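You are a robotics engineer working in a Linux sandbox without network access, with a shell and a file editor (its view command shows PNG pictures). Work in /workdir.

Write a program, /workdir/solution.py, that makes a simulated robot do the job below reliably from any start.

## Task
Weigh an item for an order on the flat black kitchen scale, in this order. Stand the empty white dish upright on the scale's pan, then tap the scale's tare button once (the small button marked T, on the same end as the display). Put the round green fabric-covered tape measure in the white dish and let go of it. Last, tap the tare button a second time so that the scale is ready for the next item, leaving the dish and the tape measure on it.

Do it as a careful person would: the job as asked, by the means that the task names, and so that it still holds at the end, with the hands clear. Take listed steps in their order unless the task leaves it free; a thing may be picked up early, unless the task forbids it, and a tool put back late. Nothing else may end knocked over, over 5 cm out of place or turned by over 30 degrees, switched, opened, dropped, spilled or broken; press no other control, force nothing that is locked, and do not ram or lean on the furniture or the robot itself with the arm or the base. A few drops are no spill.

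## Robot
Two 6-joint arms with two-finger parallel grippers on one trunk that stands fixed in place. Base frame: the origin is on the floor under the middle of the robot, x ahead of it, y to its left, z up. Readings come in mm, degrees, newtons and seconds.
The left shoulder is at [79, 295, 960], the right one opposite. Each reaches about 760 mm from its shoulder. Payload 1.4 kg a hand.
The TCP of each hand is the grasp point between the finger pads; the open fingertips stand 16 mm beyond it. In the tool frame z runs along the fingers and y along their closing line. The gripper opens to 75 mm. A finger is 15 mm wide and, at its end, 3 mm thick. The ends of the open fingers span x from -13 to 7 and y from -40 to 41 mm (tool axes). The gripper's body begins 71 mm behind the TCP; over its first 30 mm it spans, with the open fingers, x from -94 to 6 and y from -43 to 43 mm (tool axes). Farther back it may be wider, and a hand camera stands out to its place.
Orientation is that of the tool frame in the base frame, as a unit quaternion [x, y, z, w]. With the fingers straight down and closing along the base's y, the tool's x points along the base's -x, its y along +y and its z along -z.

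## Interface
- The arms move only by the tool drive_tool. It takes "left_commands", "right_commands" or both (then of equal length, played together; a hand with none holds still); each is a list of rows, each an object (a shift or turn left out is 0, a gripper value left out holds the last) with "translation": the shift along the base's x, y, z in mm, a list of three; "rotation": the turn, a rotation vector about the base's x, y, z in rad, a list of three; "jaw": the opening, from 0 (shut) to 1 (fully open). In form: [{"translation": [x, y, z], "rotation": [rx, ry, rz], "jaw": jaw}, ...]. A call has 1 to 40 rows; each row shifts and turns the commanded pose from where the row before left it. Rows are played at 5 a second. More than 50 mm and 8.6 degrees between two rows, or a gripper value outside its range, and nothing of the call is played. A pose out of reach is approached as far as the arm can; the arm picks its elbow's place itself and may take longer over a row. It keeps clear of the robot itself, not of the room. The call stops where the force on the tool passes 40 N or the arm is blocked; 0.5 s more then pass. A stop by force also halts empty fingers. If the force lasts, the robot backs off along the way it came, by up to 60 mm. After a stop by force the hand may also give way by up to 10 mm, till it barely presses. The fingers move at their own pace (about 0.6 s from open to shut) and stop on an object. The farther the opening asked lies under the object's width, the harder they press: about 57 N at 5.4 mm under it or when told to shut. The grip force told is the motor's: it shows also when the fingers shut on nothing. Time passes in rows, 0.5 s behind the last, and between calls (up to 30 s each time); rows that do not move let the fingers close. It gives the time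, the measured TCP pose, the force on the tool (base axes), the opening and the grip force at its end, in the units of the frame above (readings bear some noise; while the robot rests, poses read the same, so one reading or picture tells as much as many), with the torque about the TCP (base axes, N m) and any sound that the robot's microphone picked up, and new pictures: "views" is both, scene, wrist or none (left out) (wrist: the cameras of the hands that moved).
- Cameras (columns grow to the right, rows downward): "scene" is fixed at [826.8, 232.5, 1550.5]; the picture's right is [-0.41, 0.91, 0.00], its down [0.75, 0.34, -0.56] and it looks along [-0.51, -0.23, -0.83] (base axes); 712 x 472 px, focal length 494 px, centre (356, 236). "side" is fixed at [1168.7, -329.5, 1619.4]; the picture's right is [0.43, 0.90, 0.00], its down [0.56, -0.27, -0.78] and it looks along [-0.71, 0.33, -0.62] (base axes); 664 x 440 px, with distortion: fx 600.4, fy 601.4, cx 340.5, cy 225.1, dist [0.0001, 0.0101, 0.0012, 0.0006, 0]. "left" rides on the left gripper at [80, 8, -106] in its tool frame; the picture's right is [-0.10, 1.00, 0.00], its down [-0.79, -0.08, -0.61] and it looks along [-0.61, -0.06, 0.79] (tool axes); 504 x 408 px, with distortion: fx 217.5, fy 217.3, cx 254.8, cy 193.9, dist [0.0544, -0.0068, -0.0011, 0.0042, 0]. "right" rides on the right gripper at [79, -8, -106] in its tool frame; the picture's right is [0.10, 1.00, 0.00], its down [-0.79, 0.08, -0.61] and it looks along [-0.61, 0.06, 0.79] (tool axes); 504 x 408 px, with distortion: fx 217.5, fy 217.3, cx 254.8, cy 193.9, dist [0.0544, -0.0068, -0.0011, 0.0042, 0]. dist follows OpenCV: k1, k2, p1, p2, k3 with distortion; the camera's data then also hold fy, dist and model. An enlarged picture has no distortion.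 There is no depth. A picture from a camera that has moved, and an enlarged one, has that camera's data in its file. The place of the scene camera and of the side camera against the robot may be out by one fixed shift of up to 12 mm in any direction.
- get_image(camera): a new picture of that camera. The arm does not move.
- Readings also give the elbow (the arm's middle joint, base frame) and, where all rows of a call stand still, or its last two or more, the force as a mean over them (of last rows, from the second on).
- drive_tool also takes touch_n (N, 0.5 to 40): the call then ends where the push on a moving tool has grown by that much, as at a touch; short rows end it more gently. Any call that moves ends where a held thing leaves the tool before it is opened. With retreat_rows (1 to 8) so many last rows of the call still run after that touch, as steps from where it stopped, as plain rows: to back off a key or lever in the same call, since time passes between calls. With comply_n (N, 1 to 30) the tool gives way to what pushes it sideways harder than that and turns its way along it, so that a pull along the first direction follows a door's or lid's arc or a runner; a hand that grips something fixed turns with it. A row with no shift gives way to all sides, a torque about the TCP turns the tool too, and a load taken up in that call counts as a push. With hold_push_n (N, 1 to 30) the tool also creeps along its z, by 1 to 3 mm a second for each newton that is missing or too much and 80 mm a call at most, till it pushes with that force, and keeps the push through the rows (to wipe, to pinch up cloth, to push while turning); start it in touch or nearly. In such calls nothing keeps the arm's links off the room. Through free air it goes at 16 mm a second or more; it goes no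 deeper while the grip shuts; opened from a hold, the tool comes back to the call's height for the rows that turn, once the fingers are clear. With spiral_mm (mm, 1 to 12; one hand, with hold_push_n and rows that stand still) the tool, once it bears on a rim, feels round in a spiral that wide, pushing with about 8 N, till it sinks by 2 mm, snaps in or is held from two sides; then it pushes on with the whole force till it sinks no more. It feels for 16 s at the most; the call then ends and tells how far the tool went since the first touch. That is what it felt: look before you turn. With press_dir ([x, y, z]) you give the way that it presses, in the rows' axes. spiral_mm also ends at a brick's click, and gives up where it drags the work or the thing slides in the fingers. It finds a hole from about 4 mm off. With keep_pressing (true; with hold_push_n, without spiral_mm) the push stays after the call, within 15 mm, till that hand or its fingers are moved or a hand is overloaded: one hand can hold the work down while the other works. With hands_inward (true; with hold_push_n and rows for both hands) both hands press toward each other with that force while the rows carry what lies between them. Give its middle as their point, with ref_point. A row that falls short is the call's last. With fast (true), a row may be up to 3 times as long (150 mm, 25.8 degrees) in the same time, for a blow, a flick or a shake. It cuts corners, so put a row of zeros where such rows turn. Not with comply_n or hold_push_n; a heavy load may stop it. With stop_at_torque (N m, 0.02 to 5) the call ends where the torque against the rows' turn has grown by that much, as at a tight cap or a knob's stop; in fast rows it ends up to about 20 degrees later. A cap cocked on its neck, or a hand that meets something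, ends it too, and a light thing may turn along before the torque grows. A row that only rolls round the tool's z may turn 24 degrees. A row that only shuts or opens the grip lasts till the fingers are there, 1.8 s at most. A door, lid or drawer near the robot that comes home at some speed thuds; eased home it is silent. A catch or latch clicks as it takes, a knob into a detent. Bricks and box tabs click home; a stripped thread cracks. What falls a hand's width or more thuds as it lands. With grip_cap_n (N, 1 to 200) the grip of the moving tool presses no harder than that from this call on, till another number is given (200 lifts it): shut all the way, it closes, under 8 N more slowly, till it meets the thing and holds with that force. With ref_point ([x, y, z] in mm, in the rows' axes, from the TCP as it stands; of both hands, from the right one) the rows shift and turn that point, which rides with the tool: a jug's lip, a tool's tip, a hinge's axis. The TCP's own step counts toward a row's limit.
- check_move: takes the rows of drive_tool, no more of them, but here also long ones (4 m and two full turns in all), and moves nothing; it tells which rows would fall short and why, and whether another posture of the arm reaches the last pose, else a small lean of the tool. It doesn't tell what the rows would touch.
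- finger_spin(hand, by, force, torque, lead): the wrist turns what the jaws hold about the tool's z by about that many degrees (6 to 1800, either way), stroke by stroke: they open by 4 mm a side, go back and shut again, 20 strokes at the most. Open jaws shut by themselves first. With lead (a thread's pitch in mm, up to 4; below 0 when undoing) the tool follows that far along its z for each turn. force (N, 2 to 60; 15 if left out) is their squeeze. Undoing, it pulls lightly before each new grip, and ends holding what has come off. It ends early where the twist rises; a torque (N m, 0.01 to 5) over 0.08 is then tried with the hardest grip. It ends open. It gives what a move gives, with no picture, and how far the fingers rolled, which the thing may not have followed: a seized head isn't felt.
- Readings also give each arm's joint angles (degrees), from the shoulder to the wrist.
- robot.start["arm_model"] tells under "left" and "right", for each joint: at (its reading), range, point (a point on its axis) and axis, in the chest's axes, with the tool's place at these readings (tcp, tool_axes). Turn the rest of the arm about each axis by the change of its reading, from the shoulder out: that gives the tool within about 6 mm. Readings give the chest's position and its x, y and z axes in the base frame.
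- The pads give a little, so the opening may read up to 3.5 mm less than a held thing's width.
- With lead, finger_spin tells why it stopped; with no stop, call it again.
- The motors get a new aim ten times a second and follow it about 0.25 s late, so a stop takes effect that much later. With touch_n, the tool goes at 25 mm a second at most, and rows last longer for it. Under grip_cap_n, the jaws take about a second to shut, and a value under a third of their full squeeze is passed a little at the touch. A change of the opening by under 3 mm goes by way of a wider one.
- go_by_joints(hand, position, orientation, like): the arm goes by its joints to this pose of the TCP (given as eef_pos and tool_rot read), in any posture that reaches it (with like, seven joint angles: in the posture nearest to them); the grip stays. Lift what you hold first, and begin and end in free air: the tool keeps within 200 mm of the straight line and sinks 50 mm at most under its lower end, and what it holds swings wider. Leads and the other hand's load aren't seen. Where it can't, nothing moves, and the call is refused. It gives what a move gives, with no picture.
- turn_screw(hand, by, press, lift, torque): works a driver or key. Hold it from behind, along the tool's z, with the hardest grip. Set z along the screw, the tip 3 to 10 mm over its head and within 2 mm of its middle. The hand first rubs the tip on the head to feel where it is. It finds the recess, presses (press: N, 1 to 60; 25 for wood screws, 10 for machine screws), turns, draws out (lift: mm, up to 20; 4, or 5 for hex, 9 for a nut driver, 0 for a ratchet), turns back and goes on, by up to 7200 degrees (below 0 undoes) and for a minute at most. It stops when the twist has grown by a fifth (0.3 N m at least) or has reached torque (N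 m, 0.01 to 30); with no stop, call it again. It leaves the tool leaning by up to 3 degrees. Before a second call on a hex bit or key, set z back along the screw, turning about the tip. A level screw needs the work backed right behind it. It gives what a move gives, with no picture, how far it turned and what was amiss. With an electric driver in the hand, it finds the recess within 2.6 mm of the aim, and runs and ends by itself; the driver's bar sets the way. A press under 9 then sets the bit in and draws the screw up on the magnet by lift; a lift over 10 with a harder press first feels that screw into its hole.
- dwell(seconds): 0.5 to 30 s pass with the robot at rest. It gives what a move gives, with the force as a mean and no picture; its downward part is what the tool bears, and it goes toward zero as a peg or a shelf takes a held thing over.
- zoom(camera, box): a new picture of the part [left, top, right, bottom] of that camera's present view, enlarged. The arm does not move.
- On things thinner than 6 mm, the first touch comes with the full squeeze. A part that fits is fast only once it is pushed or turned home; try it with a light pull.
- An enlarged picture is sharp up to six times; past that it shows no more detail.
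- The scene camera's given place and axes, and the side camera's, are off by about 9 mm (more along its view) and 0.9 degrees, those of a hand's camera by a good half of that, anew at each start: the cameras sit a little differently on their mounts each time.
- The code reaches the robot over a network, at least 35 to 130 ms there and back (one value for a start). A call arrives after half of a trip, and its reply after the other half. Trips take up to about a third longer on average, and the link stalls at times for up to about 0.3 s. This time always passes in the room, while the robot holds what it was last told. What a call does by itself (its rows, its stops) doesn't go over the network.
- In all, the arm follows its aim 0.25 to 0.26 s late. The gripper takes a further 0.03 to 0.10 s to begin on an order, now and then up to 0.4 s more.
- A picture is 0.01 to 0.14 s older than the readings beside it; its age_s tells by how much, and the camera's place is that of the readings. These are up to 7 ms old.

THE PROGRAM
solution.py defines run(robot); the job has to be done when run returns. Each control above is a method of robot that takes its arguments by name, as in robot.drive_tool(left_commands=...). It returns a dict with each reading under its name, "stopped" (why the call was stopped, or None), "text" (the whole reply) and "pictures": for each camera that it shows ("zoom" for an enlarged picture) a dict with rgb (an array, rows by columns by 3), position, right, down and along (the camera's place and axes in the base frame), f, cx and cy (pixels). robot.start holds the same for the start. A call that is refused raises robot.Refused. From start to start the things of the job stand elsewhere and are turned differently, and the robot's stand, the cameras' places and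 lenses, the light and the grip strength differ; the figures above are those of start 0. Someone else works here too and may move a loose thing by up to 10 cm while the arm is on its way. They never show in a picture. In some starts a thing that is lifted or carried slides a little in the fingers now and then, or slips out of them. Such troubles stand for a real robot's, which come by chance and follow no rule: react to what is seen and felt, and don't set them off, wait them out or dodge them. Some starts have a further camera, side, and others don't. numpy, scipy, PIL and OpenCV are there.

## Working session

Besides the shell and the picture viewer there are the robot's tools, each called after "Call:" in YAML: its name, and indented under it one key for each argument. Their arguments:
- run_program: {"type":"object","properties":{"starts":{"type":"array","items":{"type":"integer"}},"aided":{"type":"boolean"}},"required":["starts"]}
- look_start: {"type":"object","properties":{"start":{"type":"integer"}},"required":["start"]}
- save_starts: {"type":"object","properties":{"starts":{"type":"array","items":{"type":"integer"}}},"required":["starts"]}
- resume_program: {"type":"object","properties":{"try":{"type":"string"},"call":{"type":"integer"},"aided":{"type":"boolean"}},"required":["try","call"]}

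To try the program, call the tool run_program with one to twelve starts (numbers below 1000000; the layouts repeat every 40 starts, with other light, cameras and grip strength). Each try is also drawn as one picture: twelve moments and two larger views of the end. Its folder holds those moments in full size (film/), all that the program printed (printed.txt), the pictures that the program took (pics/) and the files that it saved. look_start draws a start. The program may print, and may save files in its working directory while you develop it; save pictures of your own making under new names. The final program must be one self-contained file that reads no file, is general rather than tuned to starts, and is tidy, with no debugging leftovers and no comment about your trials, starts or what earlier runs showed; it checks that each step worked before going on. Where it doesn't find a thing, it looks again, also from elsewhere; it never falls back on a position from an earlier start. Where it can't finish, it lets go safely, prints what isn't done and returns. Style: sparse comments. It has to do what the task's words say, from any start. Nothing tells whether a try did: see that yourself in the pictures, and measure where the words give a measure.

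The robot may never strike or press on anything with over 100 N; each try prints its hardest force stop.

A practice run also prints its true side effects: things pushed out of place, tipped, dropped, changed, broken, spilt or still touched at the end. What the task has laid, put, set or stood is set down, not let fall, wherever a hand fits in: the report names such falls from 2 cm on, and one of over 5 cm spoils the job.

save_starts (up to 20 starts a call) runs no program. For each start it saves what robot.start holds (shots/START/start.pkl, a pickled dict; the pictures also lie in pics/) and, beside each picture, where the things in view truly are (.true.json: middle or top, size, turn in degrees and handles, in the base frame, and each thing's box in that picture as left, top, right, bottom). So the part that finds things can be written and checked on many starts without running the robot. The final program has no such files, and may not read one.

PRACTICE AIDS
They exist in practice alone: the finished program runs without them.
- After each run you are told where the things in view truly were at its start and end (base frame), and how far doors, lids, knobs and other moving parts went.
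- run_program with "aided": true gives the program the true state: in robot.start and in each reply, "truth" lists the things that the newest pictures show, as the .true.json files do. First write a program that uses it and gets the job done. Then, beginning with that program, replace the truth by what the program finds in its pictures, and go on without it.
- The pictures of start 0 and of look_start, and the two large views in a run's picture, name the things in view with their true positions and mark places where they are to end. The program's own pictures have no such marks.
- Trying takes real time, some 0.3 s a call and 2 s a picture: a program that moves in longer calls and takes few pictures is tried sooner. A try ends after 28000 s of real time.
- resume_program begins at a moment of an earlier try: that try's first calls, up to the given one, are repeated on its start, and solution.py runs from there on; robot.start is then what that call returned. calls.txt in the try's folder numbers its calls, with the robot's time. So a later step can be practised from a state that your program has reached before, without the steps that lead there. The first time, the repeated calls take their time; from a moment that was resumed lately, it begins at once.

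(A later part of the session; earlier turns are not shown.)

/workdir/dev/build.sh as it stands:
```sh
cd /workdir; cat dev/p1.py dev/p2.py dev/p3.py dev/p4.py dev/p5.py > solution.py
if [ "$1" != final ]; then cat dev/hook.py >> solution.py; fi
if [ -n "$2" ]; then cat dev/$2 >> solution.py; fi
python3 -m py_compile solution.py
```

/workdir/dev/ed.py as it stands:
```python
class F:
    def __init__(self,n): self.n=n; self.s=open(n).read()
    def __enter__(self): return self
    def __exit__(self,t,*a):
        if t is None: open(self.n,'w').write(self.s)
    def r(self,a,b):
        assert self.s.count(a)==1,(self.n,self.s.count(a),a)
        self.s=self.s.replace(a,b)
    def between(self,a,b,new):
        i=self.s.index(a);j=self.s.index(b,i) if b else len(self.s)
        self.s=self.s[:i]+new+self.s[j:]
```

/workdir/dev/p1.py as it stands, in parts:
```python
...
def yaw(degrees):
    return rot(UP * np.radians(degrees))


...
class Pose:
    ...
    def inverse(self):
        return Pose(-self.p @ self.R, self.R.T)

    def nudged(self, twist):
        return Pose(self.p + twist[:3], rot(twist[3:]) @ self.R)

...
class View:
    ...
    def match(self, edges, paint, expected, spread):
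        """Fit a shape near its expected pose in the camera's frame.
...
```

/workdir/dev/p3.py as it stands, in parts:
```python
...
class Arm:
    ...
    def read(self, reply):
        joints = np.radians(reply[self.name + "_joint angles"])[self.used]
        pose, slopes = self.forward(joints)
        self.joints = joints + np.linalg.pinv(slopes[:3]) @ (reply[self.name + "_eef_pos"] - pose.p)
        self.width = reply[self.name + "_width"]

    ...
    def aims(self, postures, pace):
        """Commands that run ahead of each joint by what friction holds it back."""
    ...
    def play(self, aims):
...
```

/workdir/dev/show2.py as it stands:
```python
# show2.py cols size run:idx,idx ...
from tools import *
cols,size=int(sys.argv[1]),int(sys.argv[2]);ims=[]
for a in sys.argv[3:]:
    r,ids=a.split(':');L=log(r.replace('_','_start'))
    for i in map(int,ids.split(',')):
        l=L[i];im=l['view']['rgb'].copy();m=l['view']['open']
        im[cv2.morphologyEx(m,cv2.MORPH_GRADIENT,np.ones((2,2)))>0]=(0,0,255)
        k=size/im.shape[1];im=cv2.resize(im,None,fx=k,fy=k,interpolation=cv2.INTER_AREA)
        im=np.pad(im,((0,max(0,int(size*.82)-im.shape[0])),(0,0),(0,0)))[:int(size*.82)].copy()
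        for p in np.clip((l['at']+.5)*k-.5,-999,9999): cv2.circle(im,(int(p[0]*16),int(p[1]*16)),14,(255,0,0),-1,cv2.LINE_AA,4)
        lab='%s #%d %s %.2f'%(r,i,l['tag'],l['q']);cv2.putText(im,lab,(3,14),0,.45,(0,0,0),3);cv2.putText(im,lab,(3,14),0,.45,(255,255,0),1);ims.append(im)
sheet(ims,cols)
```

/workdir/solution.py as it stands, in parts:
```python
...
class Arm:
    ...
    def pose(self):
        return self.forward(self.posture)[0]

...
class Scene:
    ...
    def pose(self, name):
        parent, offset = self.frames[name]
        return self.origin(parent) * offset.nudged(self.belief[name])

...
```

```bash
cd /workdir/runs/016_start58; awk '/== tare/{c++} c==1' printed.txt | cut -c1-170 | head -60
```

```text
== tare call 45
#19 scene scale q=0.91 d=[0 -0 0 0 0 -0] chi=0
   -> scale [543.8 -28.8 777.7] tilt 0 table 759.7
#20 scene dish q=0.83 d=[-0 -1 -1 -0 -0 0] chi=1
   -> dish [556.9 -17.6 778.0] tilt 0 table 759.8
FILL 0.00
   check ['every row is in reach']
   check ['every row is in reach']
PLAN tare button right cost 542.7 rank 0 az 20 lean 10 [[20.0, 10.0]] t=0.0
 c50 t=54 right rows=1 w=0.0 g=44 F=[2 0 0]
 c51 t=57 right rows=11 w=0.0 g=44 F=[-12 -5 -3]
   move right [524 -128 875] err [2.3 2.8 -3.1] q [20 59 40 70 90 1]
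#21 right scale q=0.95 d=[13 40 1 -7 1 2] chi=10
   -> scale [539.9 -31.8 778.3] tilt 0 table 760.3
 c53 t=59 right rows=4 w=0.0 g=44 F=[13 4 -0]
   move right [520 -131 821] err [-1.6 -0.5 0.3] q [21 56 54 55 87 1]
#22 right scale q=0.96 d=[4 -27 -4 2 -1 0] chi=61
#23 right scale q=0.92 d=[4 -24 -4 1 -1 0] chi=31
   -> scale [524.9 -33.6 778.0] tilt 0 table 760.0
Trouble: the hand does not get to the scale
== recover call 55
 c56 t=62 right rows=8 w=0.0 g=43 F=[5 2 0]
   move right [512 -132 912] err [-0.4 -0.1 3.0] q [21 51 43 69 87 0]
 c57 t=65 right rows=11 w=0.0 g=43 F=[7 1 3]
   move right [340 -300 970] err [0.5 0.3 -0.5] q [0 -3 108 55 88 0]
```

```bash
cd /workdir/runs/016_start58; awk '/== tare/{c++} c==2' printed.txt | cut -c1-150 | grep -v check | head -42; echo ...; awk '/== tare/{c++} c==3' printed.txt | cut -c1-150 | grep -v check | grep -A30 PLAN| head -24; grep state printed.txt; cd ../../dev; python3 show2.py 3 400 016_58:21,22,23
```

```text
== tare call 57
#24 scene scale q=0.89 d=[-2 12 -9 0 -1 -1] chi=22
   -> scale [534.4 -36.6 778.0] tilt 0 table 760.0
#25 scene dish q=0.81 d=[-0 -0 -1 -0 -0 0] chi=1
   -> dish [548.3 -25.5 778.3] tilt 0 table 760.1
FILL 0.00
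PLAN tare button right cost 597.1 rank 0 az 20 lean 20 [[20.0, 20.0]] t=0.0
 c62 t=67 right rows=1 w=0.0 g=43 F=[5 1 0]
 c63 t=69 right rows=8 w=0.0 g=44 F=[-8 -2 -1]
   move right [511 -137 876] err [-0.4 -0.2 -0.6] q [21 39 74 42 88 2]
#26 right scale q=0.91 d=[-0 -3 -2 -1 -1 0] chi=5
   -> scale [531.9 -38.2 777.5] tilt 0 table 759.5
 c65 t=71 right rows=6 w=0.0 g=43 F=[1 0 3]
   move right [508 -138 820] err [-0.1 0.9 1.6] q [21 42 83 31 88 1]
#27 right scale q=0.93 d=[1 -1 -1 -0 -0 -0] chi=2
   -> scale [530.4 -38.3 777.6] tilt 0 table 759.6
 c67 t=73 right rows=2 w=0.0 g=44 F=[-0 0 3]
   move right [506 -138 805] err [-1.1 -0.4 -1.9] q [21 43 86 27 88 1]
 c68 t=74 right rows=1 w=0.0 g=44 F=[0 -1 -2]
   move right [506 -138 805] err [-1.2 -0.1 -3.1] q [21 43 86 27 88 1]
 c69 t=74 right rows=1 w=0.0 g=44 F=[3 1 -2]
   move right [506 -138 805] err [-2.3 -1.6 -2.0] q [21 43 86 27 88 1]
 c70 t=75 right rows=1 w=0.0 g=44 F=[2 0 -1]
   move right [506 -138 805] err [-0.0 0.6 -0.1] q [21 43 86 27 88 1]
#28 right scale q=0.94 d=[0 2 -1 -0 -0 0] chi=2
   -> scale [529.5 -38.3 777.8] tilt 0 table 759.8
DISPLAY 40.5
#29 right dish q=0.77 d=[2 -1 -2 0 0 -0] chi=1
   -> dish [545.4 -27.0 778.3] tilt 0 table 760.0
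 c74 t=80 right rows=10 w=0.0 g=44 F=[4 1 -2]
NOTE  ['heard: click'] click
   move right [506 -138 818] err [-1.0 -0.4 -3.3] q [21 41 85 29 88 1]
#30 right scale q=0.92 d=[-1 1 -0 -0 0 0] chi=1
   -> scale [531.0 -39.0 778.0] tilt 0 table 760.0
DISPLAY 29.0
 c77 t=82 right rows=6 w=0.0 g=44 F=[-3 -2 -3]
   move right [489 -144 891] err [-0.9 0.2 -1.6] q [21 33 82 41 88 1]
 c78 t=84 right rows=6 w=0.0 g=44 F=[-1 0 -0]
   move right [340 -300 970] err [-0.8 1.9 0.9] q [1 -5 111 54 88 1]
#31 scene scale q=0.93 d=[0 2 -1 0 -0 -1] chi=2
   -> scale [532.6 -38.5 778.1] tilt 0 table 760.1
#32 scene dish q=0.84 d=[-0 0 -1 -0 0 0] chi=1
...
PLAN tare button right cost 530.1 rank 0 az 20 lean 10 [[20.0, 10.0]] t=0.0
 c140 t=140 right rows=1 w=0.0 g=44 F=[2 1 -0]
 c141 t=143 right rows=10 w=0.0 g=44 F=[-8 -3 -1]
   move right [514 -138 875] err [-1.6 0.5 -1.8] q [21 51 54 61 87 1]
#57 right scale q=0.94 d=[0 -3 -1 0 -0 0] chi=2
   -> scale [535.1 -40.1 777.7] tilt 0 table 759.7
 c143 t=145 right rows=6 w=0.0 g=44 F=[-4 -2 1]
   move right [513 -139 820] err [-1.7 0.5 -2.0] q [21 52 64 49 88 1]
#58 right scale q=0.94 d=[1 -0 -0 -0 -0 -0] chi=1
   -> scale [534.1 -40.2 777.7] tilt 0 table 759.7
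 c145 t=147 right rows=2 w=0.0 g=44 F=[-0 -0 2]
   move right [511 -139 805] err [-0.0 -1.0 2.8] q [21 52 66 47 88 1]
 c146 t=148 right rows=1 w=0.0 g=44 F=[-4 -2 2]
   move right [511 -139 805] err [-1.0 -0.7 -0.8] q [21 53 67 46 88 1]
 c147 t=148 right rows=1 w=0.0 g=44 F=[-5 -2 1]
   move right [511 -139 805] err [-1.1 -0.8 -0.6] q [21 53 67 46 88 1]
 c148 t=149 right rows=1 w=0.0 g=44 F=[-7 -3 -0]
   move right [511 -139 805] err [-0.4 0.2 -0.7] q [21 53 66 47 88 1]
#59 right scale q=0.94 d=[0 -1 0 -0 -0 -0] chi=0
   -> scale [533.7 -40.3 777.7] tilt 0 table 759.7
DISPLAY 41.0
#60 right dish q=0.77 d=[1 -1 -1 0 0 -0] chi=1
   -> dish [548.5 -29.2 778.1] tilt 0 table 759.7
 c152 t=153 right rows=10 w=0.0 g=44 F=[0 -1 -3]
 state {'left joints': '[0.8 -0.2 0.6 -1.9 -1.7 -0.4]', 'right joints': '[-1.4 2.3 -3.2 5.4 2.2 -1.0]', 'left': '[5.2 -2.8 -2.8 0.1 0.1 -0.0]', 'right': '[6.8 0.5 -6.8 -0.1 0.7 -0.1]'}
```

View /workdir/tmp/a.png

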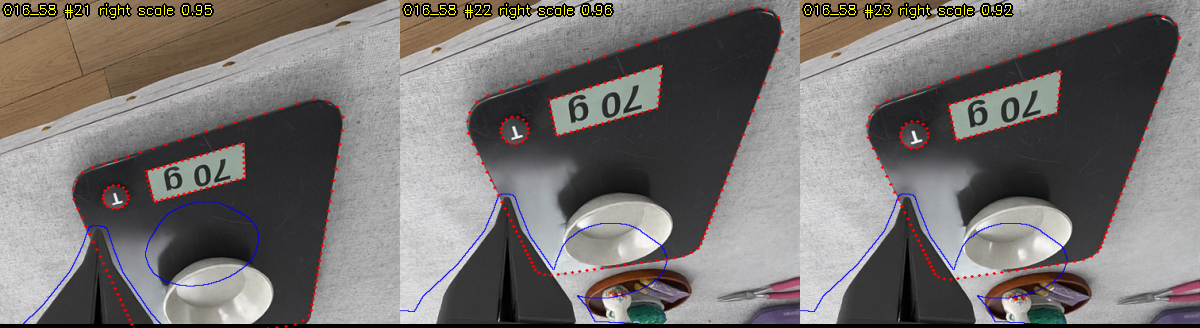

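```bash
cd /workdir/runs/016_start58; sed -n 49,58p calls.txt | cut -c1-260; ls pics | sed -n 1,400p | grep -E '^0(5[0-9])' ; for f in pics/05[2-5]*.json; do echo $f; cat $f | tr -d '\n ' | cut -c1-400; echo; done
```

```text
49 53.4 s check_move
50 54.5 s drive_tool
51 57.3 s drive_tool
52 57.4 s zoom
53 59.2 s drive_tool
54 59.2 s zoom
55 59.8 s zoom
56 62.3 s drive_tool
57 65.1 s drive_tool
58 65.2 s zoom
050_zoom.json
050_zoom.png
054_zoom.json
054_zoom.png
055_zoom.json
055_zoom.png
pics/054_zoom.json
{"position":[986.0,170.5,1486.3],"right":[-0.2335,0.9724,0.0],"down":[0.7642,0.1835,-0.6184],"along":[-0.6013,-0.1444,-0.7859],"f":1455.1,"cx":496.9,"cy":121.7,"age_s":0.035}

pics/055_zoom.json
{"position":[986.0,170.5,1486.3],"right":[-0.2335,0.9724,0.0],"down":[0.7642,0.1835,-0.6184],"along":[-0.6013,-0.1444,-0.7859],"f":2822.3,"cx":625.5,"cy":53.5,"age_s":0.046}
```

```bash
cd /workdir/runs/016_start58; ls pics | grep json | tr '\n' ' ' | cut -c1-900; echo; for f in pics/06[0-9]*.json; do echo $f $(cat $f | tr -d '\n ' | cut -c1-300); done; grep -n "^#2[0-3]" -B1 printed.txt | head -20
```

```text
000_left.json 000_right.json 000_scene.json 000_side.json 003_zoom.json 007_zoom.json 008_scene.json 009_zoom.json 010_zoom.json 011_zoom.json 012_zoom.json 013_scene.json 014_zoom.json 015_zoom.json 021_zoom.json 022_zoom.json 024_zoom.json 027_zoom.json 030_zoom.json 034_zoom.json 039_zoom.json 040_zoom.json 042_zoom.json 049_zoom.json 050_zoom.json 054_zoom.json 055_zoom.json 061_zoom.json 063_zoom.json 064_zoom.json 068_zoom.json 069_zoom.json 074_zoom.json 077_zoom.json 082_zoom.json 083_zoom.json 084_zoom.json 087_zoom.json 088_zoom.json 091_zoom.json 092_zoom.json 093_scene.json 094_zoom.json 097_zoom.json 098_zoom.json 099_zoom.json 101_zoom.json 102_zoom.json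 103_zoom.json 104_zoom.json 105_scene.json 106_side.json 107_left.json 113_zoom.json 114_zoom.json 118_zoom.json 121_zoom.json 124_zoom.json 126_zoom.json 130_zoom.json 132_zoom.json 135_zoom.json 140_zoom.json 141_zoom.jso

pics/061_zoom.json {"position":[435.6,-166.7,962.8],"right":[-0.4288,0.9033,-0.0151],"down":[0.6033,0.2988,0.7394],"along":[0.6724,0.308,-0.6731],"f":372.7,"cx":125.0,"cy":319.6,"age_s":0.037}
pics/063_zoom.json {"position":[441.2,-160.9,922.0],"right":[-0.4413,0.8971,0.0188],"down":[0.5385,0.248,0.8053],"along":[0.7179,0.3655,-0.5925],"f":323.5,"cx":136.3,"cy":275.4,"age_s":0.029}
pics/064_zoom.json {"position":[440.5,-161.1,921.6],"right":[-0.4411,0.8972,0.0199],"down":[0.5411,0.2482,0.8035],"along":[0.7159,0.3652,-0.595],"f":323.5,"cx":136.3,"cy":275.4,"age_s":0.02}
pics/068_zoom.json {"position":[986.0,170.5,1486.3],"right":[-0.2335,0.9724,0.0],"down":[0.7642,0.1835,-0.6184],"along":[-0.6013,-0.1444,-0.7859],"f":1484.3,"cx":494.4,"cy":141.5,"age_s":0.021}
pics/069_zoom.json {"position":[986.0,170.5,1486.3],"right":[-0.2335,0.9724,0.0],"down":[0.7642,0.1835,-0.6184],"along":[-0.6013,-0.1444,-0.7859],"f":2822.3,"cx":627.0,"cy":54.5,"age_s":0.032}
83-   -> scale [543.8 -28.8 777.7] tilt 0 table 759.7
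84:#20 scene dish q=0.83 d=[-0 -1 -1 -0 -0 0] chi=1
--
92-   move right [524 -128 875] err [2.3 2.8 -3.1] q [20 59 40 70 90 1]
93:#21 right scale q=0.95 d=[13 40 1 -7 1 2] chi=10
--
96-   move right [520 -131 821] err [-1.6 -0.5 0.3] q [21 56 54 55 87 1]
97:#22 right scale q=0.96 d=[4 -27 -4 2 -1 0] chi=61
98:#23 right scale q=0.92 d=[4 -24 -4 1 -1 0] chi=31
```

```bash
cd /workdir/dev; cat > t.py <<'E'
import pickle,json,glob,sys,numpy as np
exec(open('p1.py').read())
np.set_printoptions(precision=1,suppress=True)
d='/workdir/runs/016_start58/'
L=pickle.load(open(d+'log.pkl','rb'))
S=Pose([537.2,-28.3,778],yaw(-45))
J=[(f,json.load(open(f))) for f in sorted(glob.glob(d+'pics/*zoom.json'))]
used=set()
for i,e in enumerate(L):
    if e['tag']!='right scale': continue
    cam=S*Pose(*e['pose']).inverse()
    v=e['view']
    for f,j in J:
        if f not in used and abs(j['f']-v['f'][0])<.06 and abs(j['cx']-.5-v['centre'][0])<.06:
            used.add(f)
            R=Rotation.from_matrix(np.column_stack([j[k] for k in('right','down','along')])).as_matrix()
            rd=Pose(j['position'],R); k=np.array([1,1,1,57.3,57.3,57.3])
            print(i,f[-13:-5],'true-read',(cam-rd)*k,' belief-read',(Pose(*v['pose'])-rd)*k); break
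E
python3 t.py
```

```text
21 061_zoom true-read [-18.3  -9.9   0.1  -4.7   4.6  -0.2]  belief-read [-7.3 -2.4  4.3  0.3 -0.5  0. ]
22 063_zoom true-read [-3.1 -7.6  8.  -4.   3.4  0.4]  belief-read [-19.3 -13.6  -3.9  -4.9   5.   -0.3]
23 064_zoom true-read [-2.  -8.1  7.6 -4.1  4.   0.6]  belief-read [-18.6 -13.4  -3.5  -4.8   4.8  -0.3]
26 074_zoom true-read [-3.  -7.5  6.  -4.1  3.8  0.3]  belief-read [-13.2 -15.7   2.7  -3.8   3.4  -0.9]
27 077_zoom true-read [-2.3 -8.   6.4 -4.   4.   0.3]  belief-read [-12.4 -15.4   4.3  -4.1   3.6  -0.6]
28 082_zoom true-read [-1.9 -8.3  4.9 -4.1  4.1  0.2]  belief-read [-12.  -15.6   5.1  -3.9   3.8  -0.8]
30 087_zoom true-read [-2.7 -7.5  4.8 -4.2  4.   0.3]  belief-read [-11.8 -15.6   4.8  -4.    4.   -0.9]
57 162_zoom true-read [-2.  -7.4  9.4 -4.1  3.8  0.6]  belief-read [ -8.6 -17.    7.2  -4.    4.   -0.8]
58 164_zoom true-read [-0.7 -7.8 10.1 -3.9  4.   0.7]  belief-read [ -7.6 -16.4   8.7  -3.8   3.7  -0.7]
59 170_zoom true-read [-0.5 -8.   9.8 -4.   4.   0.7]  belief-read [ -8.  -16.8   8.8  -4.    3.9  -0.8]
61 174_zoom true-read [-1.  -7.6  8.5 -4.   4.   0.7]  belief-read [ -7.3 -16.3   8.9  -3.8   3.8  -1. ]
```

```bash
cd /workdir/runs; python3 - <<'E'
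import glob,re
el=[]
for d in sorted(glob.glob('01[456]*')):
    mv=None;prev=None
    for l in open(d+'/printed.txt'):
        if l.startswith('   move'): prev,mv=mv,l.split(' q ')[1].strip()
        m=re.match(r'#(\d+) (left|right) (\w+) q=([\d.]+) d=(.*) chi=(\d+)',l)
        if m and float(m[4])>.6:
            e=int(mv.strip('[]').split()[2]); el.append((e,int(m[6]),d,m[1],m[3]))
            if int(m[6])>16: print(d,l.strip(),prev,mv)
print(sorted(el)[:14])
E
```

```text
016_start57 #34 left tape q=0.79 d=[9 4 6 2 3 -3] chi=31 [17 -2 109 58 90 1] [1 42 88 12 51 -33]
016_start58 #22 right scale q=0.96 d=[4 -27 -4 2 -1 0] chi=61 [20 59 40 70 90 1] [21 56 54 55 87 1]
016_start58 #23 right scale q=0.92 d=[4 -24 -4 1 -1 0] chi=31 [20 59 40 70 90 1] [21 56 54 55 87 1]
016_start81 #10 right dish q=0.82 d=[54 16 32 -0 0 0] chi=59 [47 40 78 57 76 16] [48 42 87 43 75 23]
[(40, 0, '016_start87', '20', 'scale'), (40, 1, '016_start58', '14', 'dish'), (40, 1, '016_start58', '15', 'scale'), (40, 10, '016_start58', '21', 'scale'), (42, 1, '014_start43', '15', 'dish'), (42, 3, '014_start43', '16', 'scale'), (43, 1, '014_start43', '20', 'dish'), (43, 2, '014_start43', '19', 'scale'), (44, 0, '016_start58', '17', 'scale'), (44, 1, '015_start47', '27', 'scale'), (44, 1, '016_start58', '16', 'scale'), (44, 4, '016_start58', '18', 'dish'), (45, 1, '014_start43', '17', 'scale'), (45, 1, '016_start84', '13', 'dish')]
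```

```bash
cd /workdir; cat dev/p1.py > solution.py; cat >> solution.py <<'E'

def run(robot):
    np.set_printoptions(precision=1,suppress=True)
    S=Pose([537.2,-28.3,778],yaw(-45)); k=np.array([1,1,1,57.3,57.3,57.3])
    print(robot.start['right_eef_pos'],robot.start['right_joint angles'])
    shots=[]
    for i in range(8):
        r=robot.get_image(camera='right'); shots.append(r)
        if i in (1,2): robot.dwell(seconds=0.5)
        if i>2: robot.drive_tool(right_commands=[{'translation':[-4,-1.5,0]}])
    for r in shots:
        v=View(r['pictures']['right'])
        fit,_,q=v.match(scale_edges,shades,v.pose.nudged(np.array([-8,-8,5,-4,4,0])/k).inverse()*S,np.diag((np.array([12,12,12,3,3,3])/k)**2))
        print(r.get('clock'),r.get('right_eef_pos'),r.get('right_joint angles'),v.pose.p,'%.2f'%q,((S*fit.inverse())-v.pose)*k)
E
```

```text
(no output)
```

Call:
resume_program:
  try: "016_start58"
  call: 51

```text
start 58: the program ran to its end; ended at 64 s after 15 calls; force stops 0; side effects: none; picture: runs/017_start58/film.png
truly, at the start (base frame, mm): glazed bead dish middle [409.0, 222.0, 772.0], turned -45.0 degrees; kitchen scale pan top [550.0, -16.0, 778.0], turned -45.0 degrees; kitchen scale tare button middle [515.0, -128.0, 779.0], slid to -0.0 (shut 0.0, open 2.0); fabric covered tape measure middle [685.0, 167.0, 790.0], turned -105.0 degrees; kitchen scale middle [537.0, -28.0, 769.0], turned -45.0 degrees; resin pendant middle [458.0, 324.0, 763.0], turned -15.0 degrees; resin pendant middle [433.0, 366.0, 763.0], turned -40.0 degrees; resin pendant middle [392.0, 390.0, 763.0], turned -65.0 degrees; tool drawer middle [367.0, 254.0, 641.0], slid to 0.0 (shut 0.0, open 320.0); round nose pliers handle middle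 [557.0, 303.0, 764.0], turned to -0.0 degrees (shut 0.0, open 13.0); silver bangle middle [346.0, 467.0, 763.0], turned -45.0 degrees; brass ring middle [279.0, 484.0, 762.0], turned -45.0 degrees; round nose pliers middle [581.0, 316.0, 764.0], turned -37.0 degrees; small glue tube middle [630.0, 157.0, 771.0], turned -4.0 degrees; glue tube cap middle [627.0, 120.0, 770.0], turned -4.0 degrees; long beading needle middle [664.0, 117.0, 827.0], turned -107.0 degrees
truly, at the end (base frame, mm): glazed bead dish middle [551.0, -17.0, 790.0], turned -43.0 degrees; kitchen scale pan top [550.0, -16.0, 778.0], turned -45.0 degrees; kitchen scale tare button middle [515.0, -128.0, 779.0], slid to -0.0 (shut 0.0, open 2.0); fabric covered tape measure middle [685.0, 167.0, 790.0], turned -105.0 degrees; kitchen scale middle [537.0, -28.0, 769.0], turned -45.0 degrees; resin pendant middle [392.0, 390.0, 763.0], turned -65.0 degrees; resin pendant middle [433.0, 366.0, 763.0], turned -40.0 degrees; resin pendant middle [458.0, 324.0, 763.0], turned -15.0 degrees; silver bangle middle [346.0, 467.0, 763.0], turned -45.0 degrees; brass ring middle [279.0, 484.0, 762.0], turned -45.0 degrees; glue tube cap middle [627.0, 120.0, 770.0], turned -4.0 degrees; long beading needle middle [662.0, 117.0, 826.0], turned -108.0 degrees; round nose pliers handle middle [557.0, 303.0, 764.0], turned to -0.0 degrees (shut 0.0, open 13.0); long beading needle middle [663.0, 117.0, 826.0], turned -108.0 degrees; long beading needle middle [664.0, 117.0, 827.0], turned -107.0 degrees; long beading needle middle [667.0, 118.0, 827.0], turned -108.0 degrees
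truly, parts that move: kitchen scale tare button slides from 0 (shut) to 2 (open) mm: -0 at the start, -0 to -0 on the way, -0 at the end; tool drawer slides from 0 (shut) to 320 (open) mm: 0 at the start, 0 to 0 on the way, 0 at the end; round nose pliers handle turns from 0 (shut) to 13 (open) degrees: -0 at the start, -0 to -0 on the way, -0 at the end; spinner switch turns from -20 (shut) to 20 (open) degrees: -20 at the start, -20 to -20 on the way, -20 at the end; curing lamp start button slides from 0 (shut) to 2 (open) mm: -0 at the start, -0 to -0 on the way, -0 at the end; tape measure rewind button slides from 0 (shut) to 1 (open) mm: -0 at the start, -0 to -0 on the way, -0 at the end; tape measure pull tab slides from 0 (shut) to 1500 (open) mm: 0 at the start, 0 to 0 on the way, 0 at the end
[526.3, -125.5, 872.4] [20.4, 58.9, 0.0, 40.3, 70.4, 89.9, 0.6]
None None None [ 435.7 -166.6  962.7] 0.77 [ -7.6 -10.    2.3  -5.    7.3   0.9]
None None None [ 434.9 -166.9  962.6] 0.77 [-7.4 -9.7  3.7 -4.9  6.8  0.9]
None None None [ 435.6 -166.9  964.3] 0.81 [-2.1 -8.9  9.9 -3.7  4.4  0.9]
None None None [ 435.6 -166.8  964.3] 0.81 [-2.1 -9.  10.  -3.7  4.4  0.9]
None None None [ 431.9 -167.9  955.6] 0.75 [-2.3 -8.  10.1 -3.9  4.3  0.9]
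None None None [ 427.5 -170.6  958. ] 0.75 [-2.4 -6.4 11.2 -4.   4.1  1. ]
None None None [ 422.9 -171.4  957.8] 0.76 [-0.9 -7.  10.9 -4.   4.2  0.9]
None None None [ 419.  -172.8  958.4] 0.77 [-0.8 -6.9 11.  -4.   4.1  0.9]
```

```bash
cd /workdir/dev; python3 - <<'E'
from ed import F
with F('p3.py') as f:
    f.r("""        self.play(self.aims(postures[1:], pace))
""","""        rest = [] if straight else postures[-1:] * 3
        self.play(self.aims(postures[1:] + rest, pace))
""")
    f.r('''by straight lines or else by the joints."""''','''by straight lines, or else by the joints with a rest at the end."""''')
E
sh build.sh final; cd ..; wc solution.py; python3 - <<'E'
import ast,re,collections
src=open('solution.py').read(); t=ast.parse(src)
names=set()
for n in ast.walk(t):
    if isinstance(n,(ast.FunctionDef,ast.ClassDef)): names.add(n.name)
    if isinstance(n,ast.alias): names.add(n.asname or n.name)
    if isinstance(n,ast.Name) and isinstance(n.ctx,ast.Store): names.add(n.id)
    if isinstance(n,ast.Attribute) and isinstance(n.ctx,ast.Store): names.add(n.attr)
    if isinstance(n,ast.arg): names.add(n.arg)
print([n for n in names if len(re.findall(r'\b'+n+r'\b',src))<2])
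for f in ast.walk(t):
    if isinstance(f,ast.FunctionDef):
        st={n.id for n in ast.walk(f) if isinstance(n,ast.Name) and isinstance(n.ctx,ast.Store)}|{a.arg for a in f.args.args}
        ld={n.id for n in ast.walk(f) if isinstance(n,ast.Name) and isinstance(n.ctx,ast.Load)}
        if st-ld-{'_','self'}: print(f.name,st-ld)
E
grep -n "#" solution.py; grep -nE "open\(|truth|print" solution.py
```

```text
 1150  5973 52443 solution.py
['__call__', '__mul__', '__getitem__', '__sub__', '__add__']
shades {'px_per_mm'}
21:# Any lower in the dish, the fingers would have no room to open beside the tape measure.
26:# The vase's outline takes in the needles that stand in it, whichever way they lean.
29:# Sections of a finger in the tool frame: z, least x, greatest x, inner y, outer y.
89:# Shapes give their visible edges, as rows of a point and a tangent, for an eye in their frame.
458:    # How far each joint trails its command through friction, and how far off its reading may be.
544:        # The command itself cannot be read: where a long move ends tells how far off its record is.
889:            # Fingers that press on the dish from inside would lift it.
892:    # The dish
921:                # Over the robot's trunk the hand's camera would lose sight of the dish.
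964:    # The tape measure
996:                # A finger must push the tab aside or miss it: on the tab's very end it wedges.
1067:    # The tare button
1103:    # The whole job
1131:                print("Trouble:", trouble)
1144:                print("Not done:", "; ".join(list(steps)[done:]))
1146:        print("Done.")
```

```bash
cd /workdir/dev; sh build.sh
```

```text
(no output)
```

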